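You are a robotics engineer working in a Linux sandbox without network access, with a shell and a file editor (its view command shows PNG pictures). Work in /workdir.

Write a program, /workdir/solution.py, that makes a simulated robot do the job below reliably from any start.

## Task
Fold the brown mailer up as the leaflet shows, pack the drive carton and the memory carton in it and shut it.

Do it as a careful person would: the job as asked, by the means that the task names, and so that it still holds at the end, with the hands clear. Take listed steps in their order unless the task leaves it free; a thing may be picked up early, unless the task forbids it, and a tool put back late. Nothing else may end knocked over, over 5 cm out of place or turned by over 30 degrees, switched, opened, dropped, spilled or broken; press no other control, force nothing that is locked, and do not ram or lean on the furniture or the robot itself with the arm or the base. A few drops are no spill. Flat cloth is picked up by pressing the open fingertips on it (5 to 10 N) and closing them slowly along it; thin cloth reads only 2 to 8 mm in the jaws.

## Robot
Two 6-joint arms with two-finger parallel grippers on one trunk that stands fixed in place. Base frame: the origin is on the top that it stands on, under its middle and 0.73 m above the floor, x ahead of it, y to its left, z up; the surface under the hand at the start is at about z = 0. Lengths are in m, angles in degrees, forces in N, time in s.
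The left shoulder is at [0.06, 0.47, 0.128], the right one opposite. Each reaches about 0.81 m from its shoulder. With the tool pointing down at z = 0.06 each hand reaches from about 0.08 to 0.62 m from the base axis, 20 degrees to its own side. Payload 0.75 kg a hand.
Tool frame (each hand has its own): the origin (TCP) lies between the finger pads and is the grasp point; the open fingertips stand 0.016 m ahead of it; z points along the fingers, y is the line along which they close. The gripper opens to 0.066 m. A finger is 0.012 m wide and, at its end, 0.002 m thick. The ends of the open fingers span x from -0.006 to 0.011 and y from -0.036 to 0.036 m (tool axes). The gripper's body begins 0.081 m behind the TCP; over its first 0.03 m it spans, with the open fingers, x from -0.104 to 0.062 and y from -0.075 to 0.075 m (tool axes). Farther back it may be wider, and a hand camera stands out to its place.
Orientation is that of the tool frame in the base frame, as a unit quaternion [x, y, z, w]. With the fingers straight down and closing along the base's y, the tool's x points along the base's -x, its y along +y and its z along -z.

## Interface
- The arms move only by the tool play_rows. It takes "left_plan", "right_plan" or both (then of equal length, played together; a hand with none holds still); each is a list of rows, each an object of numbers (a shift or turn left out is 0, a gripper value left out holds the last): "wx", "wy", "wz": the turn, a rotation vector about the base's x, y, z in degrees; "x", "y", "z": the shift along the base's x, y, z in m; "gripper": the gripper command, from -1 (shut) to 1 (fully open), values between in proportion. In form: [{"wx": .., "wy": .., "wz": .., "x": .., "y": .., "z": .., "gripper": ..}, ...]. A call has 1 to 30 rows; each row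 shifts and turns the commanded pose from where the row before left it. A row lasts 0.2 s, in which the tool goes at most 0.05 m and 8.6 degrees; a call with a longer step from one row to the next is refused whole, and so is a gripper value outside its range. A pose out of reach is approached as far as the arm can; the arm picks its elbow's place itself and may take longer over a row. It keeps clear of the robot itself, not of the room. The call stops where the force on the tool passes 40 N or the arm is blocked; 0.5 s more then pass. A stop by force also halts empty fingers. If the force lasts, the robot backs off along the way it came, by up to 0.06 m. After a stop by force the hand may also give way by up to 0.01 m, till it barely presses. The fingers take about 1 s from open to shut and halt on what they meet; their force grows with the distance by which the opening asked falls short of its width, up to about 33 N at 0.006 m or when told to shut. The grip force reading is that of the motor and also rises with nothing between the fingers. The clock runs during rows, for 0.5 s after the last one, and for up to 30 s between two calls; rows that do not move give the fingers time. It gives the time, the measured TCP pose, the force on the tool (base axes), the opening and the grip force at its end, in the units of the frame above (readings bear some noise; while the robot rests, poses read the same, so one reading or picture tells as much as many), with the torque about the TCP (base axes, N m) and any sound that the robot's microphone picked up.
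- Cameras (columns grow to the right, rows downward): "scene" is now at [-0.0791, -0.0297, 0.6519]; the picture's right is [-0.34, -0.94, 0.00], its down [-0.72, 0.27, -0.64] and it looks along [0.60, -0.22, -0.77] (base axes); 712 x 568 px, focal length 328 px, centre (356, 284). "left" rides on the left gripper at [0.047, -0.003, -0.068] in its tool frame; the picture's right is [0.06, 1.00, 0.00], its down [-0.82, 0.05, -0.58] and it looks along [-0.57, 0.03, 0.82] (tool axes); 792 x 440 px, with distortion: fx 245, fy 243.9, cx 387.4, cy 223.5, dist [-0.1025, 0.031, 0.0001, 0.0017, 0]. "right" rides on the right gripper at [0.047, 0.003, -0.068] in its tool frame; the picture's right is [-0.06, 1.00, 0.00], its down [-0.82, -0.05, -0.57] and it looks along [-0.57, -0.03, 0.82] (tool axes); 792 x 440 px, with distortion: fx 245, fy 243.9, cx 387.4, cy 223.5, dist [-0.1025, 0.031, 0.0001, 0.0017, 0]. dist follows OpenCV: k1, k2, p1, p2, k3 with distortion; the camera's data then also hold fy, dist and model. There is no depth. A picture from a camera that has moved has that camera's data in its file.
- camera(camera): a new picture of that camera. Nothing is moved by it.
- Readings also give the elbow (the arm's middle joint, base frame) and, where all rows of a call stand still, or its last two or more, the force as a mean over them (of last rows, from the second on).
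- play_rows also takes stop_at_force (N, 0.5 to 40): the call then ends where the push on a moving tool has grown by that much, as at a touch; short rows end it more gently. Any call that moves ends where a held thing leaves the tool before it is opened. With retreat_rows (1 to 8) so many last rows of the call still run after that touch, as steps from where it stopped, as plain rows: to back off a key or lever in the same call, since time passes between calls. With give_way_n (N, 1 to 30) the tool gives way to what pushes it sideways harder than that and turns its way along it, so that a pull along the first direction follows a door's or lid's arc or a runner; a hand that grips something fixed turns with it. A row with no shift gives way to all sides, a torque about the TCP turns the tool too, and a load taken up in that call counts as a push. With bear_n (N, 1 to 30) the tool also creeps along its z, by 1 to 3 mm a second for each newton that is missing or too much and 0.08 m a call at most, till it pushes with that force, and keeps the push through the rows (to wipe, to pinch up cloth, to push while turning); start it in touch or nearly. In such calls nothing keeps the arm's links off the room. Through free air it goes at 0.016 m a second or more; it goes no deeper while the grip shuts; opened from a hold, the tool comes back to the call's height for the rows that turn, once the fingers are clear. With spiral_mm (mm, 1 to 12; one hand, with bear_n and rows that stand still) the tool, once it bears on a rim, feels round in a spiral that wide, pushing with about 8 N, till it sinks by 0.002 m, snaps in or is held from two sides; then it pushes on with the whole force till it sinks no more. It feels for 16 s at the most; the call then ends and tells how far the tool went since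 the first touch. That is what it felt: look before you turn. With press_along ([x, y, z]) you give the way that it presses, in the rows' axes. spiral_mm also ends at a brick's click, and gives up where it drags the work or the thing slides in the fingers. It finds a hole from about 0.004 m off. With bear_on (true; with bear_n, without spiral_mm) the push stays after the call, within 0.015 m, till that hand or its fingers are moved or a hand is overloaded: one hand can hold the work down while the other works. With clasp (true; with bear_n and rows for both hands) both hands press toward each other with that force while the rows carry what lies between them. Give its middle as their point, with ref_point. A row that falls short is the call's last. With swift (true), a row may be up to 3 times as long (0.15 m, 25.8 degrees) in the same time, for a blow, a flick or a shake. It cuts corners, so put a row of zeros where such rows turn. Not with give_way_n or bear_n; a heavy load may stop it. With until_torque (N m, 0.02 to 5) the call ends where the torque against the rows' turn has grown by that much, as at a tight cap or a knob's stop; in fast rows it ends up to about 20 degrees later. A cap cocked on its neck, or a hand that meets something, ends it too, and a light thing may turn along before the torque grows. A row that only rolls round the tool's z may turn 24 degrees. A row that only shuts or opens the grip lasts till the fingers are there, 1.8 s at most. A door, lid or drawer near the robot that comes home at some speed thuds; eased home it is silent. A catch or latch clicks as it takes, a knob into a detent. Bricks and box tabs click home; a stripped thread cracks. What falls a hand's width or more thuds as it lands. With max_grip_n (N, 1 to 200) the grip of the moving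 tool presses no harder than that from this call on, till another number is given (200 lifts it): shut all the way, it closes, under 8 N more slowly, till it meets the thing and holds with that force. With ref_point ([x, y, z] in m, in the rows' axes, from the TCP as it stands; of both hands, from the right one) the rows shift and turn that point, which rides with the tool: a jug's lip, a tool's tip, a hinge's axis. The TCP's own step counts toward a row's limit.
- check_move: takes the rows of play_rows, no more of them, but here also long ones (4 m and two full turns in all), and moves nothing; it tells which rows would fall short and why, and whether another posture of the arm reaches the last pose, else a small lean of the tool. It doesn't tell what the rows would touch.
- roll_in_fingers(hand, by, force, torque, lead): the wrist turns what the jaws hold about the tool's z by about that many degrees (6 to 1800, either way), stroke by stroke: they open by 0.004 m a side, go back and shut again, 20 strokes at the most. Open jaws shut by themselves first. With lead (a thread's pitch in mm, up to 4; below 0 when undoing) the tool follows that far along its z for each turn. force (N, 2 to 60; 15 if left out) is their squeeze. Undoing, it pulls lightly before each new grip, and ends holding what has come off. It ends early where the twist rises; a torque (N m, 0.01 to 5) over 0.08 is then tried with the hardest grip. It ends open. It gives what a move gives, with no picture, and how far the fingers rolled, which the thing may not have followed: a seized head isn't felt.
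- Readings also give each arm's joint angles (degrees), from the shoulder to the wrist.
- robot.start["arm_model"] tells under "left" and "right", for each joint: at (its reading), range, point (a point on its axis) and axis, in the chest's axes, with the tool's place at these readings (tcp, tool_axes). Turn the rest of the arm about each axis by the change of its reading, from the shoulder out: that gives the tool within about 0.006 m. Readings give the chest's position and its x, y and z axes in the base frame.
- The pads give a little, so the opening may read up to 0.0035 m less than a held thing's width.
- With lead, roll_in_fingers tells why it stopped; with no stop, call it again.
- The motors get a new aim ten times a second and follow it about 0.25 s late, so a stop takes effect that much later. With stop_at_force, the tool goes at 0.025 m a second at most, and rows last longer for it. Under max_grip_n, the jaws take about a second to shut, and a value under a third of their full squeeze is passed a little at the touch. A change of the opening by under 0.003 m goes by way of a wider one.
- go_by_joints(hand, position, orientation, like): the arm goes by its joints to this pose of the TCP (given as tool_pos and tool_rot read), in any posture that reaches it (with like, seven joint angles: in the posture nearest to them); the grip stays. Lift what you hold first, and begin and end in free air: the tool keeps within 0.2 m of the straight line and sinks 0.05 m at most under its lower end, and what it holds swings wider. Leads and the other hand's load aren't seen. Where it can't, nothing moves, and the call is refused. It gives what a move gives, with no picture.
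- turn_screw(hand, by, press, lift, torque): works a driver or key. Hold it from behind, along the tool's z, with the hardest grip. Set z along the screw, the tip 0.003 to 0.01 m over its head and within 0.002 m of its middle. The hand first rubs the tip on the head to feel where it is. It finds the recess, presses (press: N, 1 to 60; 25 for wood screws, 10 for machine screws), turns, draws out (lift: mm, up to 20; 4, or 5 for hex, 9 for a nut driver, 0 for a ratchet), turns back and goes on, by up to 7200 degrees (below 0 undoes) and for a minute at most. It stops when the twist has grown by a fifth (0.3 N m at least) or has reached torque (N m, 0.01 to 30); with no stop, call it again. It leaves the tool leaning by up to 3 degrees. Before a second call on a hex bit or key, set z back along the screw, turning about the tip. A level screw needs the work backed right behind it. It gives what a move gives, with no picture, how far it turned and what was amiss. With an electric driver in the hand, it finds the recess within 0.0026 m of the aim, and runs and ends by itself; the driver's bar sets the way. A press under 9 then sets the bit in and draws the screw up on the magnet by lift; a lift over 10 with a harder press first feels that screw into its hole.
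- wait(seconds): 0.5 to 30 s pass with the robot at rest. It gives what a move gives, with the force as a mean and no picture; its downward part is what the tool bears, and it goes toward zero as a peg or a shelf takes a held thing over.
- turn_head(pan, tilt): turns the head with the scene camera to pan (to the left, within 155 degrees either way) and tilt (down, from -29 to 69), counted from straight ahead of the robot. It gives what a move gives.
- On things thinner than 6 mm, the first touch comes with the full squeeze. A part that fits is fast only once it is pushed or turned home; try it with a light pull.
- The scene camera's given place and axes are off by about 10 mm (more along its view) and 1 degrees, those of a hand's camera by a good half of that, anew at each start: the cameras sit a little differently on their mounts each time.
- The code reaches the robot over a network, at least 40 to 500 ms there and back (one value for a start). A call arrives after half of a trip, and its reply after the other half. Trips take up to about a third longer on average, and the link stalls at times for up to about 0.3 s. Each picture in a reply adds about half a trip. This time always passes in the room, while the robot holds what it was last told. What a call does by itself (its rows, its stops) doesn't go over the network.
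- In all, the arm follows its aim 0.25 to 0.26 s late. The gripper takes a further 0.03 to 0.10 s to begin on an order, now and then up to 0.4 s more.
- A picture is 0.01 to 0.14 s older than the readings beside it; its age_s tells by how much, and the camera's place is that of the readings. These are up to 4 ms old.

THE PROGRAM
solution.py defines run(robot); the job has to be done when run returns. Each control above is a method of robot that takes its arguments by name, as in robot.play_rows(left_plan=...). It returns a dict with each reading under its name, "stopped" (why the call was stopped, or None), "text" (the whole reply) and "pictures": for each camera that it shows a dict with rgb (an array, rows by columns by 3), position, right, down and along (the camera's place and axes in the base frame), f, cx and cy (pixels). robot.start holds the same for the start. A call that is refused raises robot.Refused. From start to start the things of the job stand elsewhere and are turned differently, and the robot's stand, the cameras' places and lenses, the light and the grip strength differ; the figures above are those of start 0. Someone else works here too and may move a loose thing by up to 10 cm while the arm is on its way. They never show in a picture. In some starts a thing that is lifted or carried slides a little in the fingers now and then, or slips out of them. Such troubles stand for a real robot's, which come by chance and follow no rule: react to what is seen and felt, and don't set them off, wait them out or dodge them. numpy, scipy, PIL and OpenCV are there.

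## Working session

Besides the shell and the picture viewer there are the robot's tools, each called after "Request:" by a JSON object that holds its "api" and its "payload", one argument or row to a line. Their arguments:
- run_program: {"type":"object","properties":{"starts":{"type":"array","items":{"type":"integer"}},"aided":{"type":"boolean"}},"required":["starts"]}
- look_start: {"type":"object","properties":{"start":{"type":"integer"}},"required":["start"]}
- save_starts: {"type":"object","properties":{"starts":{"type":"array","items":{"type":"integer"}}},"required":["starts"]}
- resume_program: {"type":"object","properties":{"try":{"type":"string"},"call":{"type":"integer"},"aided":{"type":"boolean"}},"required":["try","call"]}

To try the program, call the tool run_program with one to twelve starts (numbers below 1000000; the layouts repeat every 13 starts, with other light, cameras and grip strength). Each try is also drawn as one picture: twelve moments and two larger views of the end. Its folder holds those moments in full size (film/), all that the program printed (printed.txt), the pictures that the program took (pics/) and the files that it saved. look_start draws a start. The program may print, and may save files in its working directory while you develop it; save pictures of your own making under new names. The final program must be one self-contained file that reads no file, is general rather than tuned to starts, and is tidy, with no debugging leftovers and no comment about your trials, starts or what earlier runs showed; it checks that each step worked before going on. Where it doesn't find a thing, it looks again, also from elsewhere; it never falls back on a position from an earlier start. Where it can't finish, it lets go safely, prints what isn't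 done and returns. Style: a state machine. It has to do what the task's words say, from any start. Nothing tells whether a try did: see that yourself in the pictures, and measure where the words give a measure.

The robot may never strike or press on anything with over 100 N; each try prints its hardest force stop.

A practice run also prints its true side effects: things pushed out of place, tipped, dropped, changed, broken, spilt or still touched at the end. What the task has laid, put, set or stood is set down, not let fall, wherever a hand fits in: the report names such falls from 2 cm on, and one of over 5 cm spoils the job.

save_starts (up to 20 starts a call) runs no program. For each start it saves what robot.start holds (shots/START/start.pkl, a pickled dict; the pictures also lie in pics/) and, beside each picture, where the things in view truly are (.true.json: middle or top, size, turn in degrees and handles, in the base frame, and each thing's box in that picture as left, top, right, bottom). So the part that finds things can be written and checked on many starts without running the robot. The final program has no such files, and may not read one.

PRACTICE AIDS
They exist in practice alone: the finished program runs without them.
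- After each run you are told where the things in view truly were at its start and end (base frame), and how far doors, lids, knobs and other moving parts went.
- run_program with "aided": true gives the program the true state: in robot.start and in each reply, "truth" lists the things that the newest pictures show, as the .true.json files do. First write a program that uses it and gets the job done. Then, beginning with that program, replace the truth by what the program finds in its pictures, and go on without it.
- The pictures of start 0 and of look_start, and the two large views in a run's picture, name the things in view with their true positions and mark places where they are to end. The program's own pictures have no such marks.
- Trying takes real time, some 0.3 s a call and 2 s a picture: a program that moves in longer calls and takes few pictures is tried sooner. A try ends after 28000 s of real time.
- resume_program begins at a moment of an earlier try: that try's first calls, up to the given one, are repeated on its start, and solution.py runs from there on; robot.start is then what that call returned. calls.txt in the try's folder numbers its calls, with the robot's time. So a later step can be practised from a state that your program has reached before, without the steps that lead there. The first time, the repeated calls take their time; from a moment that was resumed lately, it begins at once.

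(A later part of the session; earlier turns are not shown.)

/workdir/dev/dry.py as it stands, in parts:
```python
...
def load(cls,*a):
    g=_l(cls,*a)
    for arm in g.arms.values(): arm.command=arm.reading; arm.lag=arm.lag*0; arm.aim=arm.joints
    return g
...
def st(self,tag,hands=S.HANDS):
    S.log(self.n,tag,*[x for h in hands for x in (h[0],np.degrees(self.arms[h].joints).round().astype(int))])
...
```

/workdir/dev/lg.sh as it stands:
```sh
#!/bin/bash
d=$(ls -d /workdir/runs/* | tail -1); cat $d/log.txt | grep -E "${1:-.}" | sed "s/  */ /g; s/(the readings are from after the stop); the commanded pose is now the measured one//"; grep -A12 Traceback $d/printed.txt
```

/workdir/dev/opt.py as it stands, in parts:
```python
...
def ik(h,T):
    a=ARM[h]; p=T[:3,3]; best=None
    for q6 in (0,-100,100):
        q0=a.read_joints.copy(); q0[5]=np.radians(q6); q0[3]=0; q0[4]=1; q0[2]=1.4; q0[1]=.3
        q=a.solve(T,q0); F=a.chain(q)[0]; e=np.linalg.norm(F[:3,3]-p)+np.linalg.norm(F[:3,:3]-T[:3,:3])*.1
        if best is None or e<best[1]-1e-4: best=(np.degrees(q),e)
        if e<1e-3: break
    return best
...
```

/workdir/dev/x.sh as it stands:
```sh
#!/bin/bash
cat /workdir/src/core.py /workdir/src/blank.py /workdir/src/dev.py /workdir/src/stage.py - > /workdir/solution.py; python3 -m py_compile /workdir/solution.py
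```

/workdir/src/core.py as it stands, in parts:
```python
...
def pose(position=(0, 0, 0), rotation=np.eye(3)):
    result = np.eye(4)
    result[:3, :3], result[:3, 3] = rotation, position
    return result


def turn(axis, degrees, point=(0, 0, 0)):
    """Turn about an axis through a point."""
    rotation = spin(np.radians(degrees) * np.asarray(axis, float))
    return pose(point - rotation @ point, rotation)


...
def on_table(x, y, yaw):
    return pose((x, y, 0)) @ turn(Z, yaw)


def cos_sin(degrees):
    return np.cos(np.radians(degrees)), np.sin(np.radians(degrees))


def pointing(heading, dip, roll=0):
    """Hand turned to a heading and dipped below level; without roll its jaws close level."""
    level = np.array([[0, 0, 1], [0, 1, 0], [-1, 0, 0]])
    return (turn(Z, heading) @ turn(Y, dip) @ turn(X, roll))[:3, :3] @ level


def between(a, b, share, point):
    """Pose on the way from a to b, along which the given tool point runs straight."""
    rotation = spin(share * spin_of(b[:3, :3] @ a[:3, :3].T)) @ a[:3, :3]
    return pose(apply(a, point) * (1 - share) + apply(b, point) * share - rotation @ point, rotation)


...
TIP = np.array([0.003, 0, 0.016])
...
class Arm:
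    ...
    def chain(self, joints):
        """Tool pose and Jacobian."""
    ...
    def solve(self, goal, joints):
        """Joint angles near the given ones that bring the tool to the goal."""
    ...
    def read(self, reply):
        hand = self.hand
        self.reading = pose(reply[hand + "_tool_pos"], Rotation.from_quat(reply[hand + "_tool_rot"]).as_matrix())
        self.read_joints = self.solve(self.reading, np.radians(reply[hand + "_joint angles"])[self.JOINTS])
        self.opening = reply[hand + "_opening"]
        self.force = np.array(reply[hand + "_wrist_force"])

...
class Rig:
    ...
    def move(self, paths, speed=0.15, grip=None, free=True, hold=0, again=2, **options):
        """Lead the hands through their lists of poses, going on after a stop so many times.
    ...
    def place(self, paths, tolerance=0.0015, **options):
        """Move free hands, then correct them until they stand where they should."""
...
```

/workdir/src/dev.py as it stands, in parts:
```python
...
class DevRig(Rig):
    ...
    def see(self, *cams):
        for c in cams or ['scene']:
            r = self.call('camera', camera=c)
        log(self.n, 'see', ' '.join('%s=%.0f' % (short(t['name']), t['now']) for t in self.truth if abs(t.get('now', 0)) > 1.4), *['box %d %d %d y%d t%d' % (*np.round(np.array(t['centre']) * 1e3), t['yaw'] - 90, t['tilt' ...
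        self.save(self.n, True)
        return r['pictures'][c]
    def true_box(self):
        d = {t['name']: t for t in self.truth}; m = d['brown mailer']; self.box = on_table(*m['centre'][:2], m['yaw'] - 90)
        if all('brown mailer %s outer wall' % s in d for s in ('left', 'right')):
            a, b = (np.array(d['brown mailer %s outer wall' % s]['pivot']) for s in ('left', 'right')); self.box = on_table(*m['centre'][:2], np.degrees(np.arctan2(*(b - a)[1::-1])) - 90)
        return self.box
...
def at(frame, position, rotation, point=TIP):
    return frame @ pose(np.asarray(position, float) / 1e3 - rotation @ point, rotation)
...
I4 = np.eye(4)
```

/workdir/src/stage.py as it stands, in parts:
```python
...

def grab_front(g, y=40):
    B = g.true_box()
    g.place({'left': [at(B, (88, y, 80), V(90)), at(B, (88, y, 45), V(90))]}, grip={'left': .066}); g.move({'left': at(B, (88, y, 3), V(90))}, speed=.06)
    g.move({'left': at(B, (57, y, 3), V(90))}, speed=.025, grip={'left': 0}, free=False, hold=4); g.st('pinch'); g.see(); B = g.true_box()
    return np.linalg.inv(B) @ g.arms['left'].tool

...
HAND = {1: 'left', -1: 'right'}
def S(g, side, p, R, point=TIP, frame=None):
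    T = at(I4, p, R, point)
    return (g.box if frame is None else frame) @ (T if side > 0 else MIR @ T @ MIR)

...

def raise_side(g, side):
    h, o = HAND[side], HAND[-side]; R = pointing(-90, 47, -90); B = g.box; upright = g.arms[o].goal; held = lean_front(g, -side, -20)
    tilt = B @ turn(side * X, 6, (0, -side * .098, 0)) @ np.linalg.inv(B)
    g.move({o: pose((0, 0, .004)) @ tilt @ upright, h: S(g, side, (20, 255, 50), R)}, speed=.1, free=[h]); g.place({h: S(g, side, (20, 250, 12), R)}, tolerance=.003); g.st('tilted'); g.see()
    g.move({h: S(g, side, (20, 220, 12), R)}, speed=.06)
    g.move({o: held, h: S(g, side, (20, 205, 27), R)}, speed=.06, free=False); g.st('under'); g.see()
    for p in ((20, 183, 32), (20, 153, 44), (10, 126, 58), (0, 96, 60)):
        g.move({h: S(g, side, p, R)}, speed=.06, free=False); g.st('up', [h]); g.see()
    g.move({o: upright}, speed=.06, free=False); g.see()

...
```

View /workdir/pics/a.png

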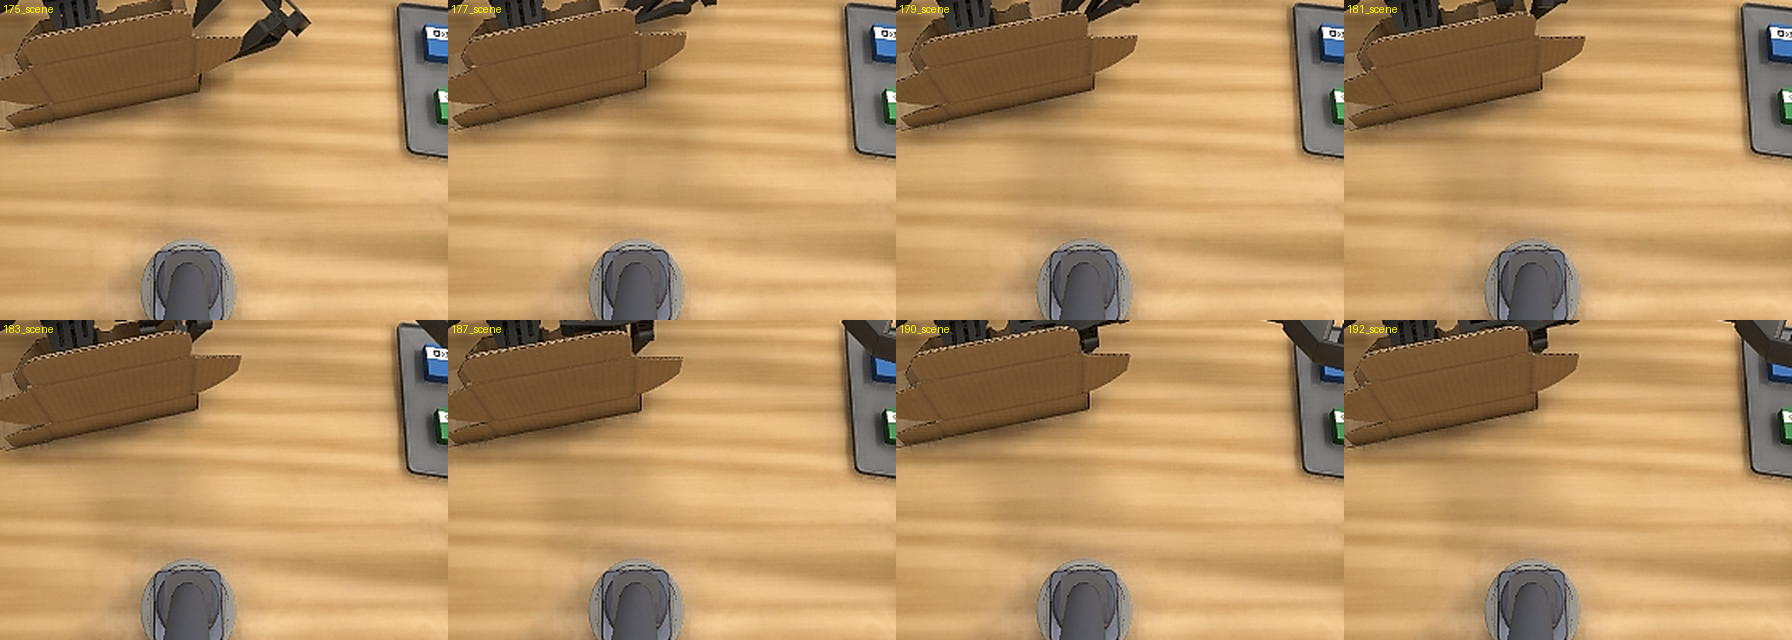

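```bash
cd /workdir; for r in 40 43 44 45 46 47; do echo == $r; cat runs/0${r}_start8/log.txt | sed "s/  */ /g; s/(the readings are from after the stop); the commanded pose is now the measured one//; s/l.fe=46//" | grep -v '!!' | cut -c1-150 | tail -26; done
```

```text
== 40
109 see F=89  l.S=2 B=73 r.fe=76 r.be=60 box 265 85 9 y-10 t3
111 under L [62.9 50.7 2.6] e [10.1 10.6 3.6] F [-13 20 4] o1.8 R [ 21.1 -209.8 24.6] e [ 1.1 -4.8 -2.4] F [ -2 -17 -3] o0.1
112 see F=70 r.in=17  r.top=13 r.fe=76 B=73 r.be=60 box 273 94 2 y-11 t0
113 up R [ 18.3 -184.3 30. ] e [-1.7 -1.3 -2. ] F [ -5 -14 2] o0.1
114 see r.in=39 F=70 r.top=11  r.S=9 r.fe=76 r.be=60 B=73 box 268 87 2 y-10 t0
115 up R [ 19.7 -156.3 39.6] e [-0.3 -3.3 -4.4] F [ -4 -15 4] o0.1
116 see r.in=32 r.top=9 F=70 r.S=31  r.fe=76 r.be=60 B=73 box 268 87 2 y-10 t0
117 up R [ 17.8 -129.5 59.9] e [ 7.8 -3.5 1.9] F [ -1 -18 8] o0.1
118 see r.in=19 F=70 r.S=58 r.fe=76  r.be=74 B=66 box 269 90 2 y-11 t0
119 up R [ 0.5 -100.4 54.3] e [ 0.5 -4.4 -5.7] F [ -4 -15 2] o0.1
120 see r.S=86 r.in=18 F=69 r.fe=88 r.be=87  B=66 box 267 88 2 y-11 t0
122 see r.S=87 r.in=18 F=89 r.fe=89 r.be=88  B=66 box 267 87 2 y-11 t0
123 roll0 L [56.5 40.8 3.8] e [3.9 2.4 6.8] F [11 -6 1] o1.9 R [ 4.8 -130.6 78. ] e [ 0.8 -5.1 -10.6] F [ 3 13 -6] o66.3
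124 see r.top=3 r.in=20 F=89 r.S=81  r.fe=89 r.be=85 B=66 box 267 87 2 y-11 t0
125 roll45 L [56.2 40.9 3.5] e [3.6 2.5 6.5] F [ 9 -5 1] o1.9 R [ 7. -103.5 81.8] e [ 3. -6. -6.1] F [ -4 -20 -2] o66.0
126 see r.top=13 r.in=40 F=89 r.S=90 r.fe=90  r.be=92 B=66 box 267 87 2 y-10 t0
127 roll90 L [56.1 41.1 3.5] e [3.5 2.7 6.5] F [ 8 -3 2] o1.9 R [ 7.8 -88.5 64.4] e [ 3.8 -6. -3.6] F [ -4 -24 0] o66.1
128 see r.top=43 r.in=58 F=89 r.S=90 r.fe=90 r.be=96  B=66 box 267 87 2 y-10 t0
129 roll120 L [55.9 41. 3.5] e [3.2 2.6 6.4] F [ 7 -3 1] o1.9 R [ 8. -83.1 49.3] e [ 4. -3.9 4.8] F [ 2 6 16] o52.4
130 see r.top=26 r.in=94 r.S=90 r.fe=90 F=89 r.be=93  B=66 box 267 87 2 y-10 t0
131 roll150 L [55.1 40.3 3.6] e [2.5 1.9 6.5] F [ 6 -3 0] o1.9 R [ 7.8 -81.6 46.9] e [ 3.8 2.6 20.5] F [ 3 17 33] o39.7
132 see r.in=106 r.top=18 r.S=90 r.fe=90 F=89 r.be=89  B=66 box 266 85 2 y-10 t0
133 roll170 L [54.9 40. 3.6] e [2.2 1.6 6.5] F [ 5 -2 1] o1.9 R [ 8. -82.7 47.6] e [ 4. 8.9 27.8] F [ 3 29 23] o37.7
134 see r.in=108 r.top=16 r.S=90 r.fe=90 F=89 r.be=89  B=66 box 265 85 2 y-10 t0
135 roll180 L [53.7 38.7 3.4] e [1. 0.3 6.4] F [ 4 -4 -1] o1.9 R [ 7.6 -84.4 47.6] e [ 3.6 10.1 29.6] F [ 3 30 24] o37.4
136 see r.in=108 r.top=16 r.S=90 r.fe=90 F=89 r.be=89  B=66 box 264 84 2 y-9 t0
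== 43
124 see F=88  l.S=2 B=75 r.fe=76 r.be=72 box 289 74 8 y12 t3
125 in A [ 33.3 -227.3 12.1] B [ -34. -237.1 12.4] F [-13. -15. 5.]
126 under A [ 35.1 -216.7 25.4] B [ -30.9 -226.4 25.7] F [ -8. -19. -3.]
127 see F=71 r.in=15  r.top=13 r.be=72 B=76 r.fe=76 box 294 81 2 y12 t0
128 up A [ 42.4 -200.4 38.2] B [ -24.5 -209.7 37.5] F [ 7. 4. -0.]
129 see r.in=38 F=70  r.top=7 r.S=3 r.be=72 r.fe=76 B=75 box 298 82 2 y14 t0
130 up A [ -33.5 -116.9 57. ] B [ -99.6 -131.9 55.4] F [16. 3. -2.]
131 see F=69 r.in=24 r.be=77  r.S=58 r.fe=76 B=72 box 288 91 2 y4 t0
132 behind A [ -40.9 -100. 57.9] B [-106. -81.4 56.2] F [6. 4. 0.]
133 see F=88 r.be=81  r.in=24 r.S=68 r.fe=87 B=72 box 288 94 2 y6 t0
134 nudge A [ 11.3 -94.2 51.6] B [-53.8 -75.2 50. ] F [-14. -15. 4.]
135 see r.be=89 r.S=78 F=89 r.in=24 r.fe=88  B=92 box 291 93 2 y8 t0
136 clear A [ 25.6 -88.9 55.3] B [ -36.6 -116.5 54.6] F [-16. -9. 2.]
137 see F=90 r.S=88 r.be=89 r.in=24 r.fe=89  B=82 box 294 90 2 y12 t0
138 r1 A [ 15.5 -88.6 53.9] B [ 4.8 -48.9 108.2] F [-5. -6. -4.]
139 see r.in=38 r.top=7 F=90 r.S=90 r.fe=90 r.be=90  B=81 box 294 90 2 y12 t0
140 r2 A [ 7.9 -85.9 56.7] B [ 2.9 -31.8 81. ] F [-14. -15. -0.]
141 see r.in=68 r.top=14 F=90 r.S=90 r.be=90 r.fe=90  B=81 box 294 90 2 y12 t0
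142 r3 A [ 1.5 -85.7 42.1] B [ 1. -34.7 52.2] F [-14. -18. -1.]
143 see r.in=104 r.top=11 r.S=90 r.be=90 F=90 r.fe=90  B=81 box 294 90 2 y12 t0
144 r4 A [ 1.2 -85.2 30.8] B [ 0.8 -51.5 35.2] F [4. 6. 1.]
145 see r.in=133 r.S=90 r.top=11 r.be=90 F=89 r.fe=90  B=81 box 294 90 2 y12 t0
146 r5 A [ 1.7 -83.9 31.1] B [ 1.4 -65.9 31.8] F [-1. 1. -1.]
147 see r.in=122 r.S=90 r.top=46 r.be=90 F=89 r.fe=90  B=82 box 295 91 2 y12 t0
148 r6 A [ -0.1 -85.2 29.3] B [ -0.3 -75. 29.8] F [15. 25. 10.]
149 see r.in=121 r.S=90 r.top=58 r.be=90 F=90 r.fe=90  B=82 box 293 89 2 y12 t0
== 44
150 d1 L [57.6 41.5 3.9] e [ 9.4 14.5 6.9] F [ 0 -4 0] o2.0 R [-12.3 -95.2 29.1] e [ 0.1 0.3 11.5] F [ 6 7 24] o8.3
151 see r.in=120 r.S=90 r.top=59 r.be=90 F=90 r.fe=90  B=82 box 293 89 2 y12 t0
152 d2 L [59.3 42.4 4. ] e [11. 15.3 7. ] F [ 0 -2 0] o2.0 R [-11.3 -93.7 28.8] e [ 1.2 1.7 23.3] F [ 5 4 37] o8.4
153 see r.in=119 r.S=90 r.top=60 r.be=90 F=90 r.fe=90  B=82 Lid=-2 box 295 91 2 y12 t0
154 open L [59.3 42.4 4.1] e [11. 15.3 7.1] F [ 0 -3 1] o2.0 R [-13.7 -95.4 4.1] e [-1.2 0.1 -1.5] F [6 7 8] o15.8
155 see r.S=90 r.in=121 r.be=90 F=90 r.fe=90 r.top=57  B=82 r.lid wing=-5 box 295 91 2 y12 t0
156 up L [58.5 41.9 4.5] e [10.2 14.8 7.5] F [-3 2 0] o2.0 R [-14.6 -94.9 19.6] e [ -2.2 0.5 -11. ] F [ 0 -2 -10] o15.9
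157 see r.S=90 r.in=120 r.be=90 r.top=55 F=90 r.fe=90  B=82 r.lid wing=-2 Lid=-2 box 294 90 2 y12 t0
158 shut L [59. 41.8 4.8] e [10.7 14.8 7.8] F [-1 1 0] o2.0 R [-15.1 -94.7 20.3] e [ -2.6 0.7 -10.2] F [ 7 9 -1] o8.4
159 see r.S=90 r.in=122 r.be=90 r.top=58 F=90 r.fe=90  B=82 r.lid wing=-2 Lid=-2 box 295 90 3 y12 t1
160 drag L [59.7 42.3 4.6] e [11.5 15.3 7.6] F [0 1 1] o2.0 R [-14.1 -94.1 18.4] e [-1.6 1.4 12.8] F [ 4 3 28] o8.5
161 see r.S=90 r.in=120 r.be=90 r.top=60 F=90 r.fe=90  B=82 r.lid wing=-3 Lid=-5 box 295 91 3 y12 t1
162 open L [59.8 42.3 4.7] e [11.6 15.3 7.7] F [0 2 1] o2.0 R [-14.4 -95. 3. ] e [-2. 0.4 -2.5] F [-3 -4 7] o16.9
163 see r.S=90 r.in=121 r.be=90 F=89 r.fe=90 r.top=56  B=82 r.lid wing=-5 box 295 91 2 y12 t1
164 up L [59.1 41.7 5. ] e [10.8 14.7 8. ] F [-1 0 2] o2.0 R [-14.8 -95.5 19. ] e [ -2.3 -0.1 -11.6] F [ 0 1 -10] o16.8
165 see r.S=90 r.in=121 r.be=90 r.top=54 F=89 r.fe=90  B=82 r.lid wing=-2 Lid=-2 box 295 90 2 y12 t1
166 shut L [58. 40.6 5.3] e [ 9.7 13.6 8.3] F [-1 -1 1] o2.0 R [-15.9 -95.9 20.3] e [ -3.4 -0.5 -10.2] F [-6 -5 -5] o8.4
167 see r.S=90 r.in=122 r.be=90 r.top=58 F=89 r.fe=90  B=82 r.lid wing=-2 Lid=-2 box 294 89 3 y12 t1
168 drag L [59.8 42. 5.2] e [11.5 15. 8.2] F [ 0 -1 1] o2.0 R [-13.7 -94.7 17.9] e [-1.2 0.8 12.3] F [ 4 5 26] o8.4
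169 see r.S=90 r.in=120 r.be=90 r.top=60 F=89 r.fe=90  B=82 r.lid wing=-3 Lid=-5 box 295 90 3 y12 t1
170 open L [59.9 42.1 5.2] e [11.6 15. 8.2] F [-1 0 2] o2.0 R [-13.5 -95.5 2.6] e [-1. -0. -3.] F [ 6 6 10] o30.3
171 see r.S=90 r.in=118 r.be=90 F=89 r.fe=90 r.top=53  B=82 r.lid wing=-4 box 296 90 2 y12 t1
174 see r.S=90 r.in=118 r.be=90 F=89 r.top=53  B=81 r.lid wing=-4 Lid=-5 box 295 90 2 y12 t1
== 45
132 behind A [-35.7 -98.9 56.5] B [-102.3 -84.8 54.9] F [ -5. -22. 7.]
133 see F=86 r.be=92  r.S=91 r.in=24 B=72 r.fe=103 box 291 95 2 y7 t0
134 press A [-35.6 -94. 51.1] B [-100.4 -74.4 50.4] F [-13. -30. 10.]
135 see r.be=94 F=87  r.S=92 r.in=24 B=72 r.fe=130 box 295 101 2 y7 t0
136 nudge A [ 14.1 -98.3 44. ] B [-50.4 -78.3 43.6] F [-18. -28. 7.]
137 see r.be=94 F=88 r.S=91 r.in=24  r.lid wing=6 r.fe=109 B=80 box 308 106 2 y12 t0
139 clear A [ 22.7 -94. 48.9] B [ -37. -121. 50.7] F [-26. -27. 2.]
140 see r.be=91 F=90 r.S=90 r.in=23 r.fe=93  B=80 box 325 118 6 y16 t3
143 r1 A [ 28.3 -91.6 57.3] B [ 17.5 -52.3 111.8] F [-24. -20. -0.]
144 see r.in=38 r.top=7 F=92 r.S=90 r.fe=90 r.be=90  B=78 box 340 132 3 y18 t1
147 r2 A [ 28.7 -93.5 60.3] B [ 24.6 -38.5 86.2] F [ 2. -7. 6.]
148 see r.in=66 r.top=10 F=92 r.S=90 r.fe=90  r.be=90 B=78 box 347 143 2 y19 t0
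149 r3 A [ 3.9 -101.7 57.7] B [ 3.3 -50.8 70.2] F [10. 4. 8.]
150 see r.in=90 r.top=12 F=92 r.S=90 r.fe=90 r.be=90  B=78 box 344 142 2 y18 t0
152 r4 A [ -0.4 -103. 32.7] B [ -0.6 -68.9 37.7] F [15. 11. -6.]
153 see r.in=126 r.top=15 r.S=90 r.fe=90 r.be=90 F=92  B=78 box 345 142 2 y19 t0
154 r5 A [ -7.8 -104.7 50.7] B [ -8. -85.2 51.8] F [ 4. 4. -2.]
155 see r.top=20 r.in=126 r.S=90 F=91 r.be=90 r.fe=90  B=78 box 343 138 2 y19 t1
156 r6 A [ 0.5 -102.4 51.3] B [ 0.1 -86.6 52.3] F [-5. -0. 1.]
157 see r.top=31 r.in=126 r.S=90 F=92 r.be=90 r.fe=90  B=79 box 346 138 2 y20 t1
== 46
138 r1 A [ 26.3 -98.6 48.6] B [ 19.2 -71.9 84.4] F [-11. -13. -5.]
139 see r.top=12 r.in=53 F=90 r.S=90 r.be=90  B=81 box 298 93 2 y13 t0
141 r2 A [ 20.6 -96.4 49.1] B [ 16.8 -68.4 71.3] F [14. 5. -2.]
142 see r.top=10 r.in=87 r.S=90 F=90 r.be=90  B=81 box 296 95 2 y11 t0
143 r3 A [ 21.4 -95.3 57. ] B [ 21. -63.6 67.5] F [-18. -23. -2.]
144 see r.top=11 r.in=91 F=90 r.S=90 r.be=90  B=81 box 296 96 2 y12 t0
145 r4 A [ 21.3 -95.6 57.7] B [ 20.9 -62.7 60.9] F [-18. -28. -3.]
146 see r.top=12 r.in=100 F=90 r.S=90 r.be=90  B=81 box 297 96 2 y12 t0
148 r5 A [ 17.3 -94.3 33. ] B [ 17.2 -62.6 33.5] F [4. 2. 3.]
149 see r.in=133 r.S=90 r.top=13 F=90 r.be=90  B=81 box 299 98 2 y12 t0
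150 r6 A [ 18.3 -93.4 25.8] B [ 18.1 -67.4 25.7] F [1. 1. 8.]
151 see r.in=128 r.S=90 r.top=35 F=90 r.be=90  B=82 box 301 100 2 y13 t0
154 r7 A [ 18.1 -92.9 18.4] B [ 18. -77.2 17.7] F [-3. -3. 2.]
155 see r.in=123 r.S=90 r.top=51 r.be=90 F=90  B=82 box 303 101 2 y13 t0
156 r8 A [ 16.6 -93.6 17.6] B [ 16.5 -82.8 17.1] F [18. 24. 5.]
157 see r.S=90 r.in=120 r.top=59 r.be=90 F=90  B=82 box 302 100 2 y13 t0
== 47
138 r0 A [ 15.1 -101. 68.6] B [ 14.8 -99.8 70.2] F [ 6. 2. -9.]
139 see r.in=23 F=90 r.S=90 r.be=90  B=81 box 294 92 3 y12 t1
140 r1 A [ 28.5 -107.6 58.5] B [ 25.7 -93.3 73.2] F [ -6. -18. -5.]
141 see r.top=9 F=89 r.S=91 r.in=23 r.be=95  B=81 box 301 96 4 y14 t1
142 r2 A [ 34.7 -112.9 55.2] B [ 31.4 -88.1 71. ] F [-20. -33. 1.]
143 see r.top=13 F=90 r.S=91 r.in=23 r.be=97  B=81 box 305 102 3 y15 t1
145 r3 A [ 32.1 -111.7 55.6] B [ 31.4 -80. 64.4] F [-18. -35. -1.]
146 see r.top=7 F=90 r.in=23 r.S=91  r.be=95 B=81 box 304 113 2 y11 t0
148 r4 A [ 34.8 -110.1 62.5] B [ 35.5 -76.6 64.4] F [-16. -35. 10.]
149 see r.top=13 F=90 r.in=23 r.S=91  r.be=94 B=81 box 308 118 2 y12 t0
150 r5 A [ 35.5 -113.3 52.4] B [ 36. -84.8 52.3] F [-18. -23. 1.]
151 see r.top=6 F=90 r.S=90 r.in=23 r.be=90  B=81 box 308 118 2 y12 t0
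152 r7 A [ 34.9 -112.9 39.9] B [ 35.1 -98.6 39.3] F [-2. -3. 7.]
153 see r.top=7 r.S=86 F=90 r.in=27 r.be=88  B=81 box 308 118 2 y12 t0
154 r8 A [ 34. -112.5 35. ] B [ 34. -110.5 34.9] F [17. 20. 4.]
155 see r.top=10 r.S=75 F=90 r.in=39 r.be=86  B=81 box 308 118 2 y12 t0
```

```bash
cd /workdir
cat runs/035_start8/log.txt | sed "s/  */ /g" | cut -c1-170 | sed -n 1,60p; cat dev/opt.py | head -45
```

```text
13 land L [ 93.6 125.9 13.4] e [-0.4 -0.3 7.6] F [ 2 3 24] o64.5 R [-31.2 52.6 3.3] e [ 1.8 7.6 18.3] F [ 1 2 19] o0.1
14 edge L [ 88.5 118.6 12.9] e [22.5 11.5 4.1] F [24 5 2] o65.9 R [-31.5 52.8 3.5] e [ 1.5 7.8 18.5] F [ 0 0 19] o0.1
15 rod L [ 80.3 102.1 55.9] e [20. 4.9 4.4] F [11 7 -1] o65.8
16 see l.fe=53 F=11 box 262 67 2 y9 t0
18 see l.fe=23 box 262 62 2 y10 t0
23 before L [103.9 131.5 25. ] e [-1.1 0.4 1. ] F [10 -7 -5] o65.8 R [ -1.4 -16.3 20.6] e [-1.4 -1.3 0.6] F [10 12 -5] o0.1
25 under L [95.8 77.5 25. ] e [ 8.8 4.3 -1.1] F [-7 15 3] o65.8 R [ 3.3 -14.9 3.6] e [ 3.3 5.1 18.6] F [-1 -3 15] o0.1
27 see l.fe=60 box 264 65 2 y10 t0
28 ear L [ 92.5 102.1 9. ] e [ 4.5 1.8 -1. ] F [14 -7 1] o1.8 R [ 3. -14.8 3.7] e [ 3. 5.2 18.7] F [-2 -3 15] o0.1
30 see l.fe=58 F=3 box 263 63 2 y9 t0
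31 lift30 L [85.1 99.4 25.2] e [5.7 1. 1. ] F [12 -9 1] o1.8 R [ 2.9 -14.7 3.6] e [ 2.9 5.3 18.6] F [-3 -3 15] o0.1
32 see l.fe=70 F=29 box 263 63 2 y10 t0
33 lift60 L [69.8 96.3 36.6] e [ 4.8 -0.5 5.1] F [ 2 0 10] o1.8 R [ 2.9 -14.6 3.6] e [ 2.9 5.4 18.6] F [-3 -2 14] o0.1
34 see l.fe=81 F=57 box 263 63 2 y10 t0
35 lift85 L [54.3 95.7 38.7] e [ 2.5 -1. 7.4] F [-3 -1 11] o1.8 R [ 3. -14.6 3.6] e [ 3. 5.4 18.6] F [-3 -2 14] o0.1
36 see l.fe=81 F=80 box 263 63 2 y10 t0
43 see l.fe=46 F=44 box 262 59 2 y9 t0
48 pinch L [61.5 40.3 3.5] e [4.5 0.3 0.5] F [ 10 -12 2] o1.9 R [ -42.7 -149.9 122.3] e [-4.4 -2.6 2.3] F [ 6 8 -2] o0.1
49 see F=89 l.fe=46 box 267 58 2 y9 t0
51 see F=89 l.fe=46 box 336 62 2 y-2 t0
51 moved L [57. 42.6 3. ] e [ 0.8 -1.1 -0.6] F [-14 13 2] o1.9 R [ -86.9 -162. 122.3] e [-4.2 -3.9 2.3] F [ 4 7 -2] o0.1
55 hold L [60.1 44.8 3.1] e [ 3.9 1. -0.5] F [-7 7 3] o1.9 R [-111.3 -77.3 6.9] e [ 0.7 4.7 18.9] F [-6 -1 19] o0.1
56 see F=90 l.fe=46 box 339 64 2 y-3 t0
57 J50 L [28.2 51.8 90.9] e [11.3 7. -4.1] F [19 -9 2] o1.9 R [-111.7 -76.7 7.5] e [ 0.3 5.3 19.5] F [-6 -4 20] o0.1
58 see F=52 l.fe=46 B=25 Lid=13 box 321 70 52 y0 t38
59 J100 L [-70.4 47.8 122.4] e [8.3 3.1 7.6] F [10 -8 10] o1.7 R [-111.5 -76.4 6.7] e [ 0.5 5.6 18.7] F [-3 -3 19] o0.1
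60 see F=5 l.fe=46 B=93 box 273 71 60 y0 t93
61 J115 L [-94.9 45.3 119.2] e [ 9.7 0.6 18.6] F [ 5 -2 21] o1.7 R [-111.5 -76.4 6.5] e [ 0.5 5.6 18.5] F [-5 -5 19] o0.1
62 see F=3 l.fe=46 B=104 r.fe=-23 box 261 71 59 y0 t105
63 J125 L [-119.4 43.6 110.2] e [ 1.5 -1.1 19.1] F [-5 1 24] o1.7 R [-111.5 -76.4 6.6] e [ 0.5 5.6 18.6] F [-4 -5 18] o0.1
64 see F=-3 l.fe=46 B=117 r.fe=-63 box 249 71 54 y0 t117
65 right off L [-121.4 41.6 107.6] e [-0.5 -3.1 16.5] F [-4 4 14] o1.7 R [-152.2 -229.8 96.3] e [-2.2 0.2 6.3] F [ 0 14 -2] o0.1
66 see F=-6 l.fe=46 B=120 r.fe=-30 box 249 68 53 y-1 t120
67 J135 L [-133.2 42.1 84.4] e [ 0.9 -2.6 6.7] F [-3 -1 16] o1.7
68 see F=-16 l.fe=46 l.S=-2 B=137 r.fe=-30 r.S=-2 box 252 69 42 y-1 t138
69 J145 L [-146.2 40. 75.5] e [-0. -4.8 12. ] F [-4 0 18] o1.7
70 see F=-18 l.fe=46 Lid=11 l.S=-3 B=139 r.fe=-30 r.S=-2 box 247 67 43 y-2 t150
72 see F=-19 l.fe=46 Lid=11 l.S=-2 B=140 r.fe=-30 r.S=-2 box 246 67 43 y-2 t152
73 J90 L [-56.2 41.2 121.8] e [ 2.8 -3.5 5.2] F [-8 11 2] o1.7
74 see F=-3 l.fe=46 B=94 r.fe=-30 box 286 64 60 y-2 t94
75 J45 L [25.4 44.2 89.1] e [ 3.8 -0.6 3.9] F [-9 11 1] o1.7
76 see F=43 l.fe=46 B=68 r.fe=-30 box 324 63 45 y-1 t46
77 J0 L [60.1 44.7 2.9] e [ 1.1 -0. -1.7] F [ 3 -4 7] o1.7
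78 see F=87 l.fe=46 B=68 r.fe=-30 box 340 64 2 y-1 t0
"""helpers to choose hand orientations offline"""
import sys,os,pickle,itertools,numpy as np
os.makedirs('/tmp/dry',exist_ok=True); os.chdir('/tmp/dry')
exec(open('/workdir/src/core.py').read()); exec(open('/workdir/src/blank.py').read()); exec(open('/workdir/src/dev.py').read())
src=open('/workdir/dev/dry.py').read(); exec(src[src.index('def hull'):src.index('class Dry')])
ST=pickle.load(open('/workdir/shots/8/start.pkl','rb')); ARM={h:Arm(h,ST) for h in HANDS}
def ik(h,T):
    a=ARM[h]; p=T[:3,3]; best=None
    for q6 in (0,-100,100):
        q0=a.read_joints.copy(); q0[5]=np.radians(q6); q0[3]=0; q0[4]=1; q0[2]=1.4; q0[1]=.3
        q=a.solve(T,q0); F=a.chain(q)[0]; e=np.linalg.norm(F[:3,3]-p)+np.linalg.norm(F[:3,:3]-T[:3,:3])*.1
        if best is None or e<best[1]-1e-4: best=(np.degrees(q),e)
        if e<1e-3: break
    return best
def ok(h,T):
    q,e=ik(h,T); return e<1e-3 and q[4]>18 and abs(q[3])<110 and abs(q[5])<160 and q[2]>35, q.round().astype(int)
def gap(Ta,oa,others):
    t=cKDTree(apply(Ta,cloud(oa))); return min(t.query(apply(T,cloud(o)))[0].min() for T,o in others)
def low(T,o): return apply(T,cloud(o))[250:,2].min()
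def search(h,B,p,others,op=0,point=TIP,heads=range(-180,180,15),dips=range(45,91,10),rolls=range(-90,91,30),n=8):
    out=[]
    for hd,d,r in itertools.product(heads,dips,rolls):
        T=at(B,p,pointing(hd,d,r),point); g=gap(T,op,others); 
        if g>.015 and low(T,op)>.02: out.append((g,hd,d,r,T))
    out.sort(key=lambda x:-x[0]); k=0
    for g,hd,d,r,T in out:
        o,q=ok(h,T)
        if o:
            print('gap %.0f low %.0f'%(g*1e3,low(T,op)*1e3),(hd,d,r),q); k+=1
            if k>=n: break
def card(angles,skip=()):
    P=[];N=[]
    for n,(_,_,_,o) in PANELS.items():
        if n in skip: continue
        o=np.array(o,np.float32); g=[(x,y,1.5) for x in np.arange(o[:,0].min(),o[:,0].max()+1,4.) for y in np.arange(o[:,1].min(),o[:,1].max()+1,4.) if cv2.pointPolygonTest(o,(float(x),float(y)),False)>=0]
        P.append(apply(folded(n,angles),np.array(g)/1e3)); N+=[n]*len(g)
    return np.concatenate(P),N
def dense(op,skip_tip=0):
    u=np.linspace(0,1,9); W=np.array([[a*b*c for a in (1-i,i) for b in (1-j,j) for c in (1-k,k)] for i in u for j in u for k in u])
    C=np.concatenate([W@p for p in hull(op)]); N=np.repeat(['finger-','finger+','rail','d405','cam','wrist'],len(W)); k=C[:,2]<.016-skip_tip+1e-9
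    return C[k],N[k]
def cgap(T,op,B,angles,skip=(),skip_tip=.02):
    P,N=card(angles,skip); C,M=dense(op,skip_tip); d,i=cKDTree(apply(B,P)).query(apply(T,C)); j=d.argmin(); return '%.0f %s/%s'%(d[j]*1e3,M[j],N[i[j]])
```

```bash
cd /workdir; cat > /tmp/t1.py <<'E'
exec(open('/workdir/dev/opt.py').read())
print(np.degrees(ARM['left'].range).round())
def track(h,Ts):
    q=np.radians(ik(h,Ts[0])[0]); a=ARM[h]; out=[]
    for T0,T1 in zip(Ts,Ts[1:]):
        for s in np.linspace(0,1,6)[1:]: T=between(T0,T1,s,TIP); q=a.solve(T,q)
        out.append((np.degrees(q).round().astype(int).tolist(), round(np.linalg.norm(a.chain(q)[0][:3,3]-T[:3,3])*1e3)))
    return out
for dip in (55,65,75):
  for x0,y0,yaw in ((.40,.05,0),(.34,.05,0)):
    held=at(I4,(59,40,15),pointing(-90,dip,0))
    Ts=[on_table(.262+(x0+.059-.262)*b/90,y0,yaw)@turn(-Y,b,(-.059,0,.0015))@held for b in (0,0,30,60,90)]
    print(dip,x0,track('left',Ts))
for x0 in (.40,.34):
  for dip in (10,20,30):
    Ts=[at(on_table(x0,.05,0),p,pointing(hd,dip,0)) for p,hd in (((10,-200,65),120),((10,-200,65),120),((-60,-120,65),90),((-80,-100,65),60),((-60,-80,65),30),((-20,-95,65),0))]
    print(x0,dip,track('right',Ts))
E
python3 /tmp/t1.py
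```

```text
[[-175.  175.]
 [-104.   70.]
 [   2.  178.]
 [-175.  175.]
 [-105.  126.]
 [-175.  175.]]
55 0.4 [([45, 17, 115, 51, 32, -86], 0), ([50, 9, 121, 25, 7, -73], 0), ([57, 8, 128, -140, 27, 79], 0), ([60, 21, 132, -152, 66, 78], 0)]
55 0.34 [([45, 17, 115, 51, 32, -86], 0), ([53, 7, 123, 11, 5, -57], 0), ([64, 5, 133, -131, 31, 74], 0), ([71, 18, 138, -141, 71, 75], 0)]
65 0.4 [([48, 19, 109, 28, 37, -62], 0), ([55, 10, 115, -23, 19, -23], 0), ([63, 10, 123, -109, 32, 53], 0), ([66, 23, 128, -135, 68, 70], 0)]
65 0.34 [([48, 19, 109, 28, 37, -62], 0), ([58, 8, 117, -28, 19, -16], 0), ([69, 7, 127, -104, 37, 52], 0), ([77, 21, 132, -125, 74, 68], 0)]
75 0.4 [([51, 22, 101, 13, 46, -47], 0), ([59, 13, 108, -30, 34, -14], 0), ([67, 13, 117, -89, 42, 37], 0), ([70, 26, 121, -120, 72, 62], 0)]
75 0.34 [([51, 22, 101, 13, 46, -47], 0), ([61, 11, 110, -32, 34, -10], 0), ([73, 11, 120, -87, 47, 39], 0), ([80, 24, 125, -112, 78, 61], 0)]
0.4 10 [([17, 44, 88, 74, 93, -133], 0), ([34, 27, 123, 116, 65, -153], 0), ([57, 22, 136, 175, 58, -175], 4), ([76, 20, 137, 175, 54, -175], 173), ([90, 12, 151, 175, 57, -175], 319)]
0.4 20 [([18, 39, 88, 67, 87, -129], 0), ([35, 22, 122, 107, 53, -143], 0), ([57, 16, 133, 175, 39, -175], 1), ([75, 15, 133, 175, 35, -175], 156), ([86, 9, 143, 175, 35, -175], 284)]
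0.4 30 [([20, 35, 89, 59, 82, -124], 0), ([37, 18, 119, 94, 44, -128], 0), ([57, 12, 129, 173, 21, -175], 0), ([72, 13, 127, 175, 17, -175], 131), ([81, 9, 132, 175, 15, -175], 239)]
0.34 10 [([19, 36, 104, 75, 89, -141], 0), ([41, 23, 134, 125, 66, -161], 0), ([68, 19, 142, 175, 61, -175], 44), ([89, 16, 148, 175, 59, -175], 218), ([108, 2, 171, 175, 64, -175], 379)]
0.34 20 [([20, 31, 104, 69, 82, -136], 0), ([42, 16, 133, 117, 52, -151], 0), ([68, 12, 140, 175, 42, -175], 38), ([87, 10, 143, 175, 39, -175], 194), ([100, -2, 157, 175, 37, -175], 329)]
0.34 30 [([23, 26, 104, 62, 76, -129], 0), ([44, 12, 129, 104, 40, -136], 0), ([68, 8, 136, 175, 23, -175], 29), ([83, 7, 136, 175, 19, -175], 164), ([93, 1, 144, 175, 17, -175], 273)]
```

```bash
cd /workdir; cp src/stage.py src/stage_old.py; python3 - <<'E'
s=open('src/stage.py').read()
a=s[:s.index('def grab_front')]+s[s.index('HAND = '):s.index('def raise_side')]
a+='''
def grab(g, side, y=45, dip=72, x=86):
    h = HAND[side]; R = pointing(-90, dip, 0); up = np.array([0, *cos_sin(dip)]); g.true_box()
    g.place({h: [S(g, side, (x, y, 4) + 85 * up, R), S(g, side, (x, y, 4) + 50 * up, R)]}, grip={h: .066}, tolerance=.003); g.move({h: S(g, side, (x, y, 4), R)}, speed=.06)
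    g.move({h: S(g, side, (57, y, 4), R)}, speed=.025, grip={h: 0}, free=False, hold=4); g.st('pinch'); g.see(); B = g.true_box()
    g.held = np.linalg.inv(B) @ g.arms[h].tool; g.holder = h; g.W = B @ pose((-.059, 0, 0)); g.post = (0, 90, 0)
def posture(W, b, F=90, lift=0):
    box = W @ pose((.059, 0, lift / 1e3)) @ turn(-Y, b, (-.059, 0, .0015))
    return box, box @ turn(-Y, F - 90, (.059, 0, .0015))
def holder_path(g, b, F=90, lift=0, W=None, n=6):
    W = g.W if W is None else W; path = []
    for s in np.linspace(0, 1, n + 1)[1:]:
        g.box, T = posture(between(g.W, W, s, np.zeros(3)), *(np.array(g.post) * (1 - s) + s * np.array([b, F, lift]))); path.append(T @ g.held)
    g.W, g.post = W, (b, F, lift)
    return path
def tip_to(g, *a, speed=.1, **k):
    g.move({g.holder: holder_path(g, *a, **k)}, speed=speed, free=False, hold=1); g.st('tip%s' % (g.post,), [g.holder]); g.see()
'''
open('src/stage.py','w').write(a)
E
dev/x.sh <<'E'
def run(robot):
    g=DevRig.load(robot,35,43); grab(g,1)
    g.move({'right': at(I4,(250,-220,150),pointing(60,75))})
    tip_to(g,0,W=on_table(.32,.06,0),n=2)
    tip_to(g,30,lift=-3,W=on_table(.34,.06,0),n=3)
    tip_to(g,60,lift=-3,W=on_table(.36,.06,0),n=3)
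    tip_to(g,90,lift=-3,W=on_table(.38,.06,0),n=3)
    tip_to(g,120,60,lift=-3,W=on_table(.40,.06,0),n=3)
    tip_to(g,60,90,W=on_table(.36,.06,0))
    tip_to(g,0,W=on_table(.24,.06,0))
E
python3 dev/dry.py v
```

```text
46 pinch l [ 50  17 112  15  36 -41] r [ 66   2 108  -6  52  19]
48 tip(0, 90, 0) l [ 39  33  84  18  53 -61]
49 tip(30, 90, -3) l [ 47  19 103 -19  26 -33]
50 tip(60, 90, -3) l [  60   14  119 -101   34   45]
51 tip(90, 90, -3) l [  70   24  127 -125   73   67]
52 tip(120, 60, -3) l [  77   26  129 -119   77   69]
53 tip(60, 90, 0) l [  60   13  119 -100   34   44]
54 tip(0, 90, 0) l [ 45  24 101  18  44 -56]
```

Request:
{"api": "resume_program", "payload": {
  "try": "runs/035_start8",
  "call": 43,
  "aided": true
}}

```text
start 8: the program ran to its end; ended at 92 s after 21 calls; force stops 0; side effects: mailer front is still touched; picture: runs/049_start8/film.png
truly, at the start (base frame, m): brown mailer middle [0.331, 0.002, 0.002], turned 82.0 degrees; drive carton middle [0.315, -0.391, 0.013], turned 81.0 degrees; brown mailer inside top [0.327, 0.003, 0.003], turned 82.0 degrees; memory carton middle [0.216, -0.375, 0.013], turned 81.0 degrees; order tray middle [0.266, -0.383, 0.006], turned 81.0 degrees; brown mailer right inner wall middle [0.357, 0.2, 0.002], turned to 0.0 degrees (shut 90.0, open 0.0); brown mailer left inner wall middle [0.304, -0.195, 0.002], turned to 0.0 degrees (shut 90.0, open 0.0); brown mailer left wall top middle [0.309, -0.161, 0.002], turned to 0.0 degrees (shut 90.0, open 0.0); brown mailer right wall top middle [0.353, 0.166, 0.002], turned to 0.0 degrees (shut 90.0, open 0.0); brown mailer left outer wall middle [0.313, -0.127, 0.002], turned to -0.0 degrees (shut 90.0, open 0.0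); brown mailer right outer wall middle [0.348, 0.131, 0.002], turned to -0.0 degrees (shut 90.0, open 0.0); brown mailer left front ear middle [0.403, -0.13, 0.002], turned to -0.0 degrees (shut 90.0, open 0.0); brown mailer right front ear middle [0.435, 0.11, 0.002], turned to -0.0 degrees (shut 90.0, open 0.0); brown mailer right back ear middle [0.259, 0.134, 0.002], turned to 0.0 degrees (shut 90.0, open 0.0); brown mailer left back ear middle [0.226, -0.106, 0.002], turned to 0.0 degrees (shut 90.0, open 0.0)
truly, at the end (base frame, m): brown mailer middle [0.301, 0.06, 0.003], turned 89.0 degrees; drive carton middle [0.315, -0.391, 0.013], turned 81.0 degrees; brown mailer inside top [0.297, 0.061, 0.005], turned 89.0 degrees; memory carton middle [0.216, -0.375, 0.013], turned 81.0 degrees; brown mailer front wall middle [0.36, 0.06, 0.034], turned to 89.4 degrees (shut 90.0, open 0.0); brown mailer right front ear middle [0.343, 0.174, 0.032], turned to 44.0 degrees (shut 90.0, open 0.0); brown mailer right outer wall middle [0.303, 0.19, 0.002], turned to 0.9 degrees (shut 90.0, open 0.0); brown mailer right wall top middle [0.303, 0.225, 0.002], turned to 1.3 degrees (shut 90.0, open 0.0); brown mailer back wall middle [0.215, 0.062, 0.02], turned to 32.9 degrees (shut 90.0, open 0.0); brown mailer right back ear middle [0.218, 0.183, 0.018], turned to 0.2 degrees (shut 90.0, open 0.0); brown mailer right inner wall middle [0.304, 0.26, 0.003], turned to 1.3 degrees (shut 90.0, open 0.0); brown mailer left front ear middle [0.358, -0.061, 0.035], turned to 0.0 degrees (shut 90.0, open 0.0); brown mailer left inner wall middle [0.298, -0.139, 0.007], turned to 0.0 degrees (shut 90.0, open 0.0); brown mailer left outer wall middle [0.299, -0.07, 0.005],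 turned to 0.4 degrees (shut 90.0, open 0.0); brown mailer left wall top middle [0.298, -0.104, 0.006], turned to -0.0 degrees (shut 90.0, open 0.0); brown mailer left back ear middle [0.215, -0.059, 0.022], turned to 0.6 degrees (shut 90.0, open 0.0)
truly, parts that move: brown mailer right inner wall turns from 90 (shut) to 0 (open) degrees: 0 at the start, 0 to 3 on the way, 1.3 at the end; brown mailer left inner wall turns from 90 (shut) to 0 (open) degrees: 0 at the start, 0 to 0 on the way, 0 at the end; brown mailer left wall top turns from 90 (shut) to 0 (open) degrees: 0 at the start, 0 to 0 on the way, -0 at the end; brown mailer right wall top turns from 90 (shut) to 0 (open) degrees: 0 at the start, 0 to 3.4 on the way, 1.3 at the end; brown mailer left outer wall turns from 90 (shut) to 0 (open) degrees: -0 at the start, -0 to 0.4 on the way, 0.4 at the end; brown mailer right outer wall turns from 90 (shut) to 0 (open) degrees: -0 at the start, -18.6 to 0.9 on the way, 0.9 at the end; brown mailer left front ear turns from 90 (shut) to 0 (open) degrees: -0 at the start, -0 to -0 on the way, 0 at the end; brown mailer right front ear turns from 90 (shut) to 0 (open) degrees: -0 at the start, -0 to 81.6 on the way, 44 at the end
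```

```bash
cd /workdir; dev/lg.sh; python3 dev/m.py - 4 0.9 s:60,60,560,440
```

```text
48 pinch L [59.2 44.3 5.5] e [ 2.2 -0.7 1.5] F [ 10 -11 0] o1.8 R [ -42.8 -149.9 122.3] e [-4.5 -2.6 2.3] F [ 5 9 -2] o0.1
49 see F=89 l.fe=46 box 266 55 2 y10 t0
51 tip(0, 90, 0) L [54.6 45.9 5.1] e [-2. -2.2 -0.5] F [-8 5 3] o1.8
52 see F=88 l.fe=46 box 376 55 2 y0 t0
53 tip(30, 90, -3) L [52.1 47.4 0.3] e [-4.5 -0.6 -5.3] F [ 9 -12 -8] o2.1
54 see F=98 l.fe=46 l.S=-6 B=10 box 384 58 30 y0 t18
55 tip(60, 90, -3) L [50.9 46.5 3.6] e [-5.7 -1.6 -2. ] F [ 3 -9 -6] o2.4
56 see F=105 l.fe=46 l.S=-14 l.top=3 B=27 l.in=3 box 373 59 54 y0 t39
57 tip(90, 90, -3) L [60.2 44. 7.5] e [ 3.6 -4.1 2. ] F [12 -4 -1] o2.6
58 see F=109 l.fe=46 l.S=-18 l.top=2 B=60 l.in=2 Lid=6 box 356 59 62 y-2 t66
59 tip(120, 60, -3) L [75.7 44.8 -7.3] e [ 16.7 -3.2 -13.5] F [ 20 1 -16] o2.0
60 see F=101 l.fe=44 l.S=-13 B=82 box 340 59 61 y-2 t83
61 tip(60, 90, 0) L [54.8 43.7 5.1] e [-1.8 -4.4 -0.4] F [-2 10 8] o2.0
62 see F=96 l.fe=44 l.S=-3 B=51 Lid=2 box 383 58 51 y-3 t53
63 tip(0, 90, 0) L [59.4 47.1 7.5] e [ 2.8 -1. 2. ] F [-10 9 3] o2.0
64 see F=89 l.fe=44 B=33 box 301 60 3 y-1 t1
(1800, 1026)
```

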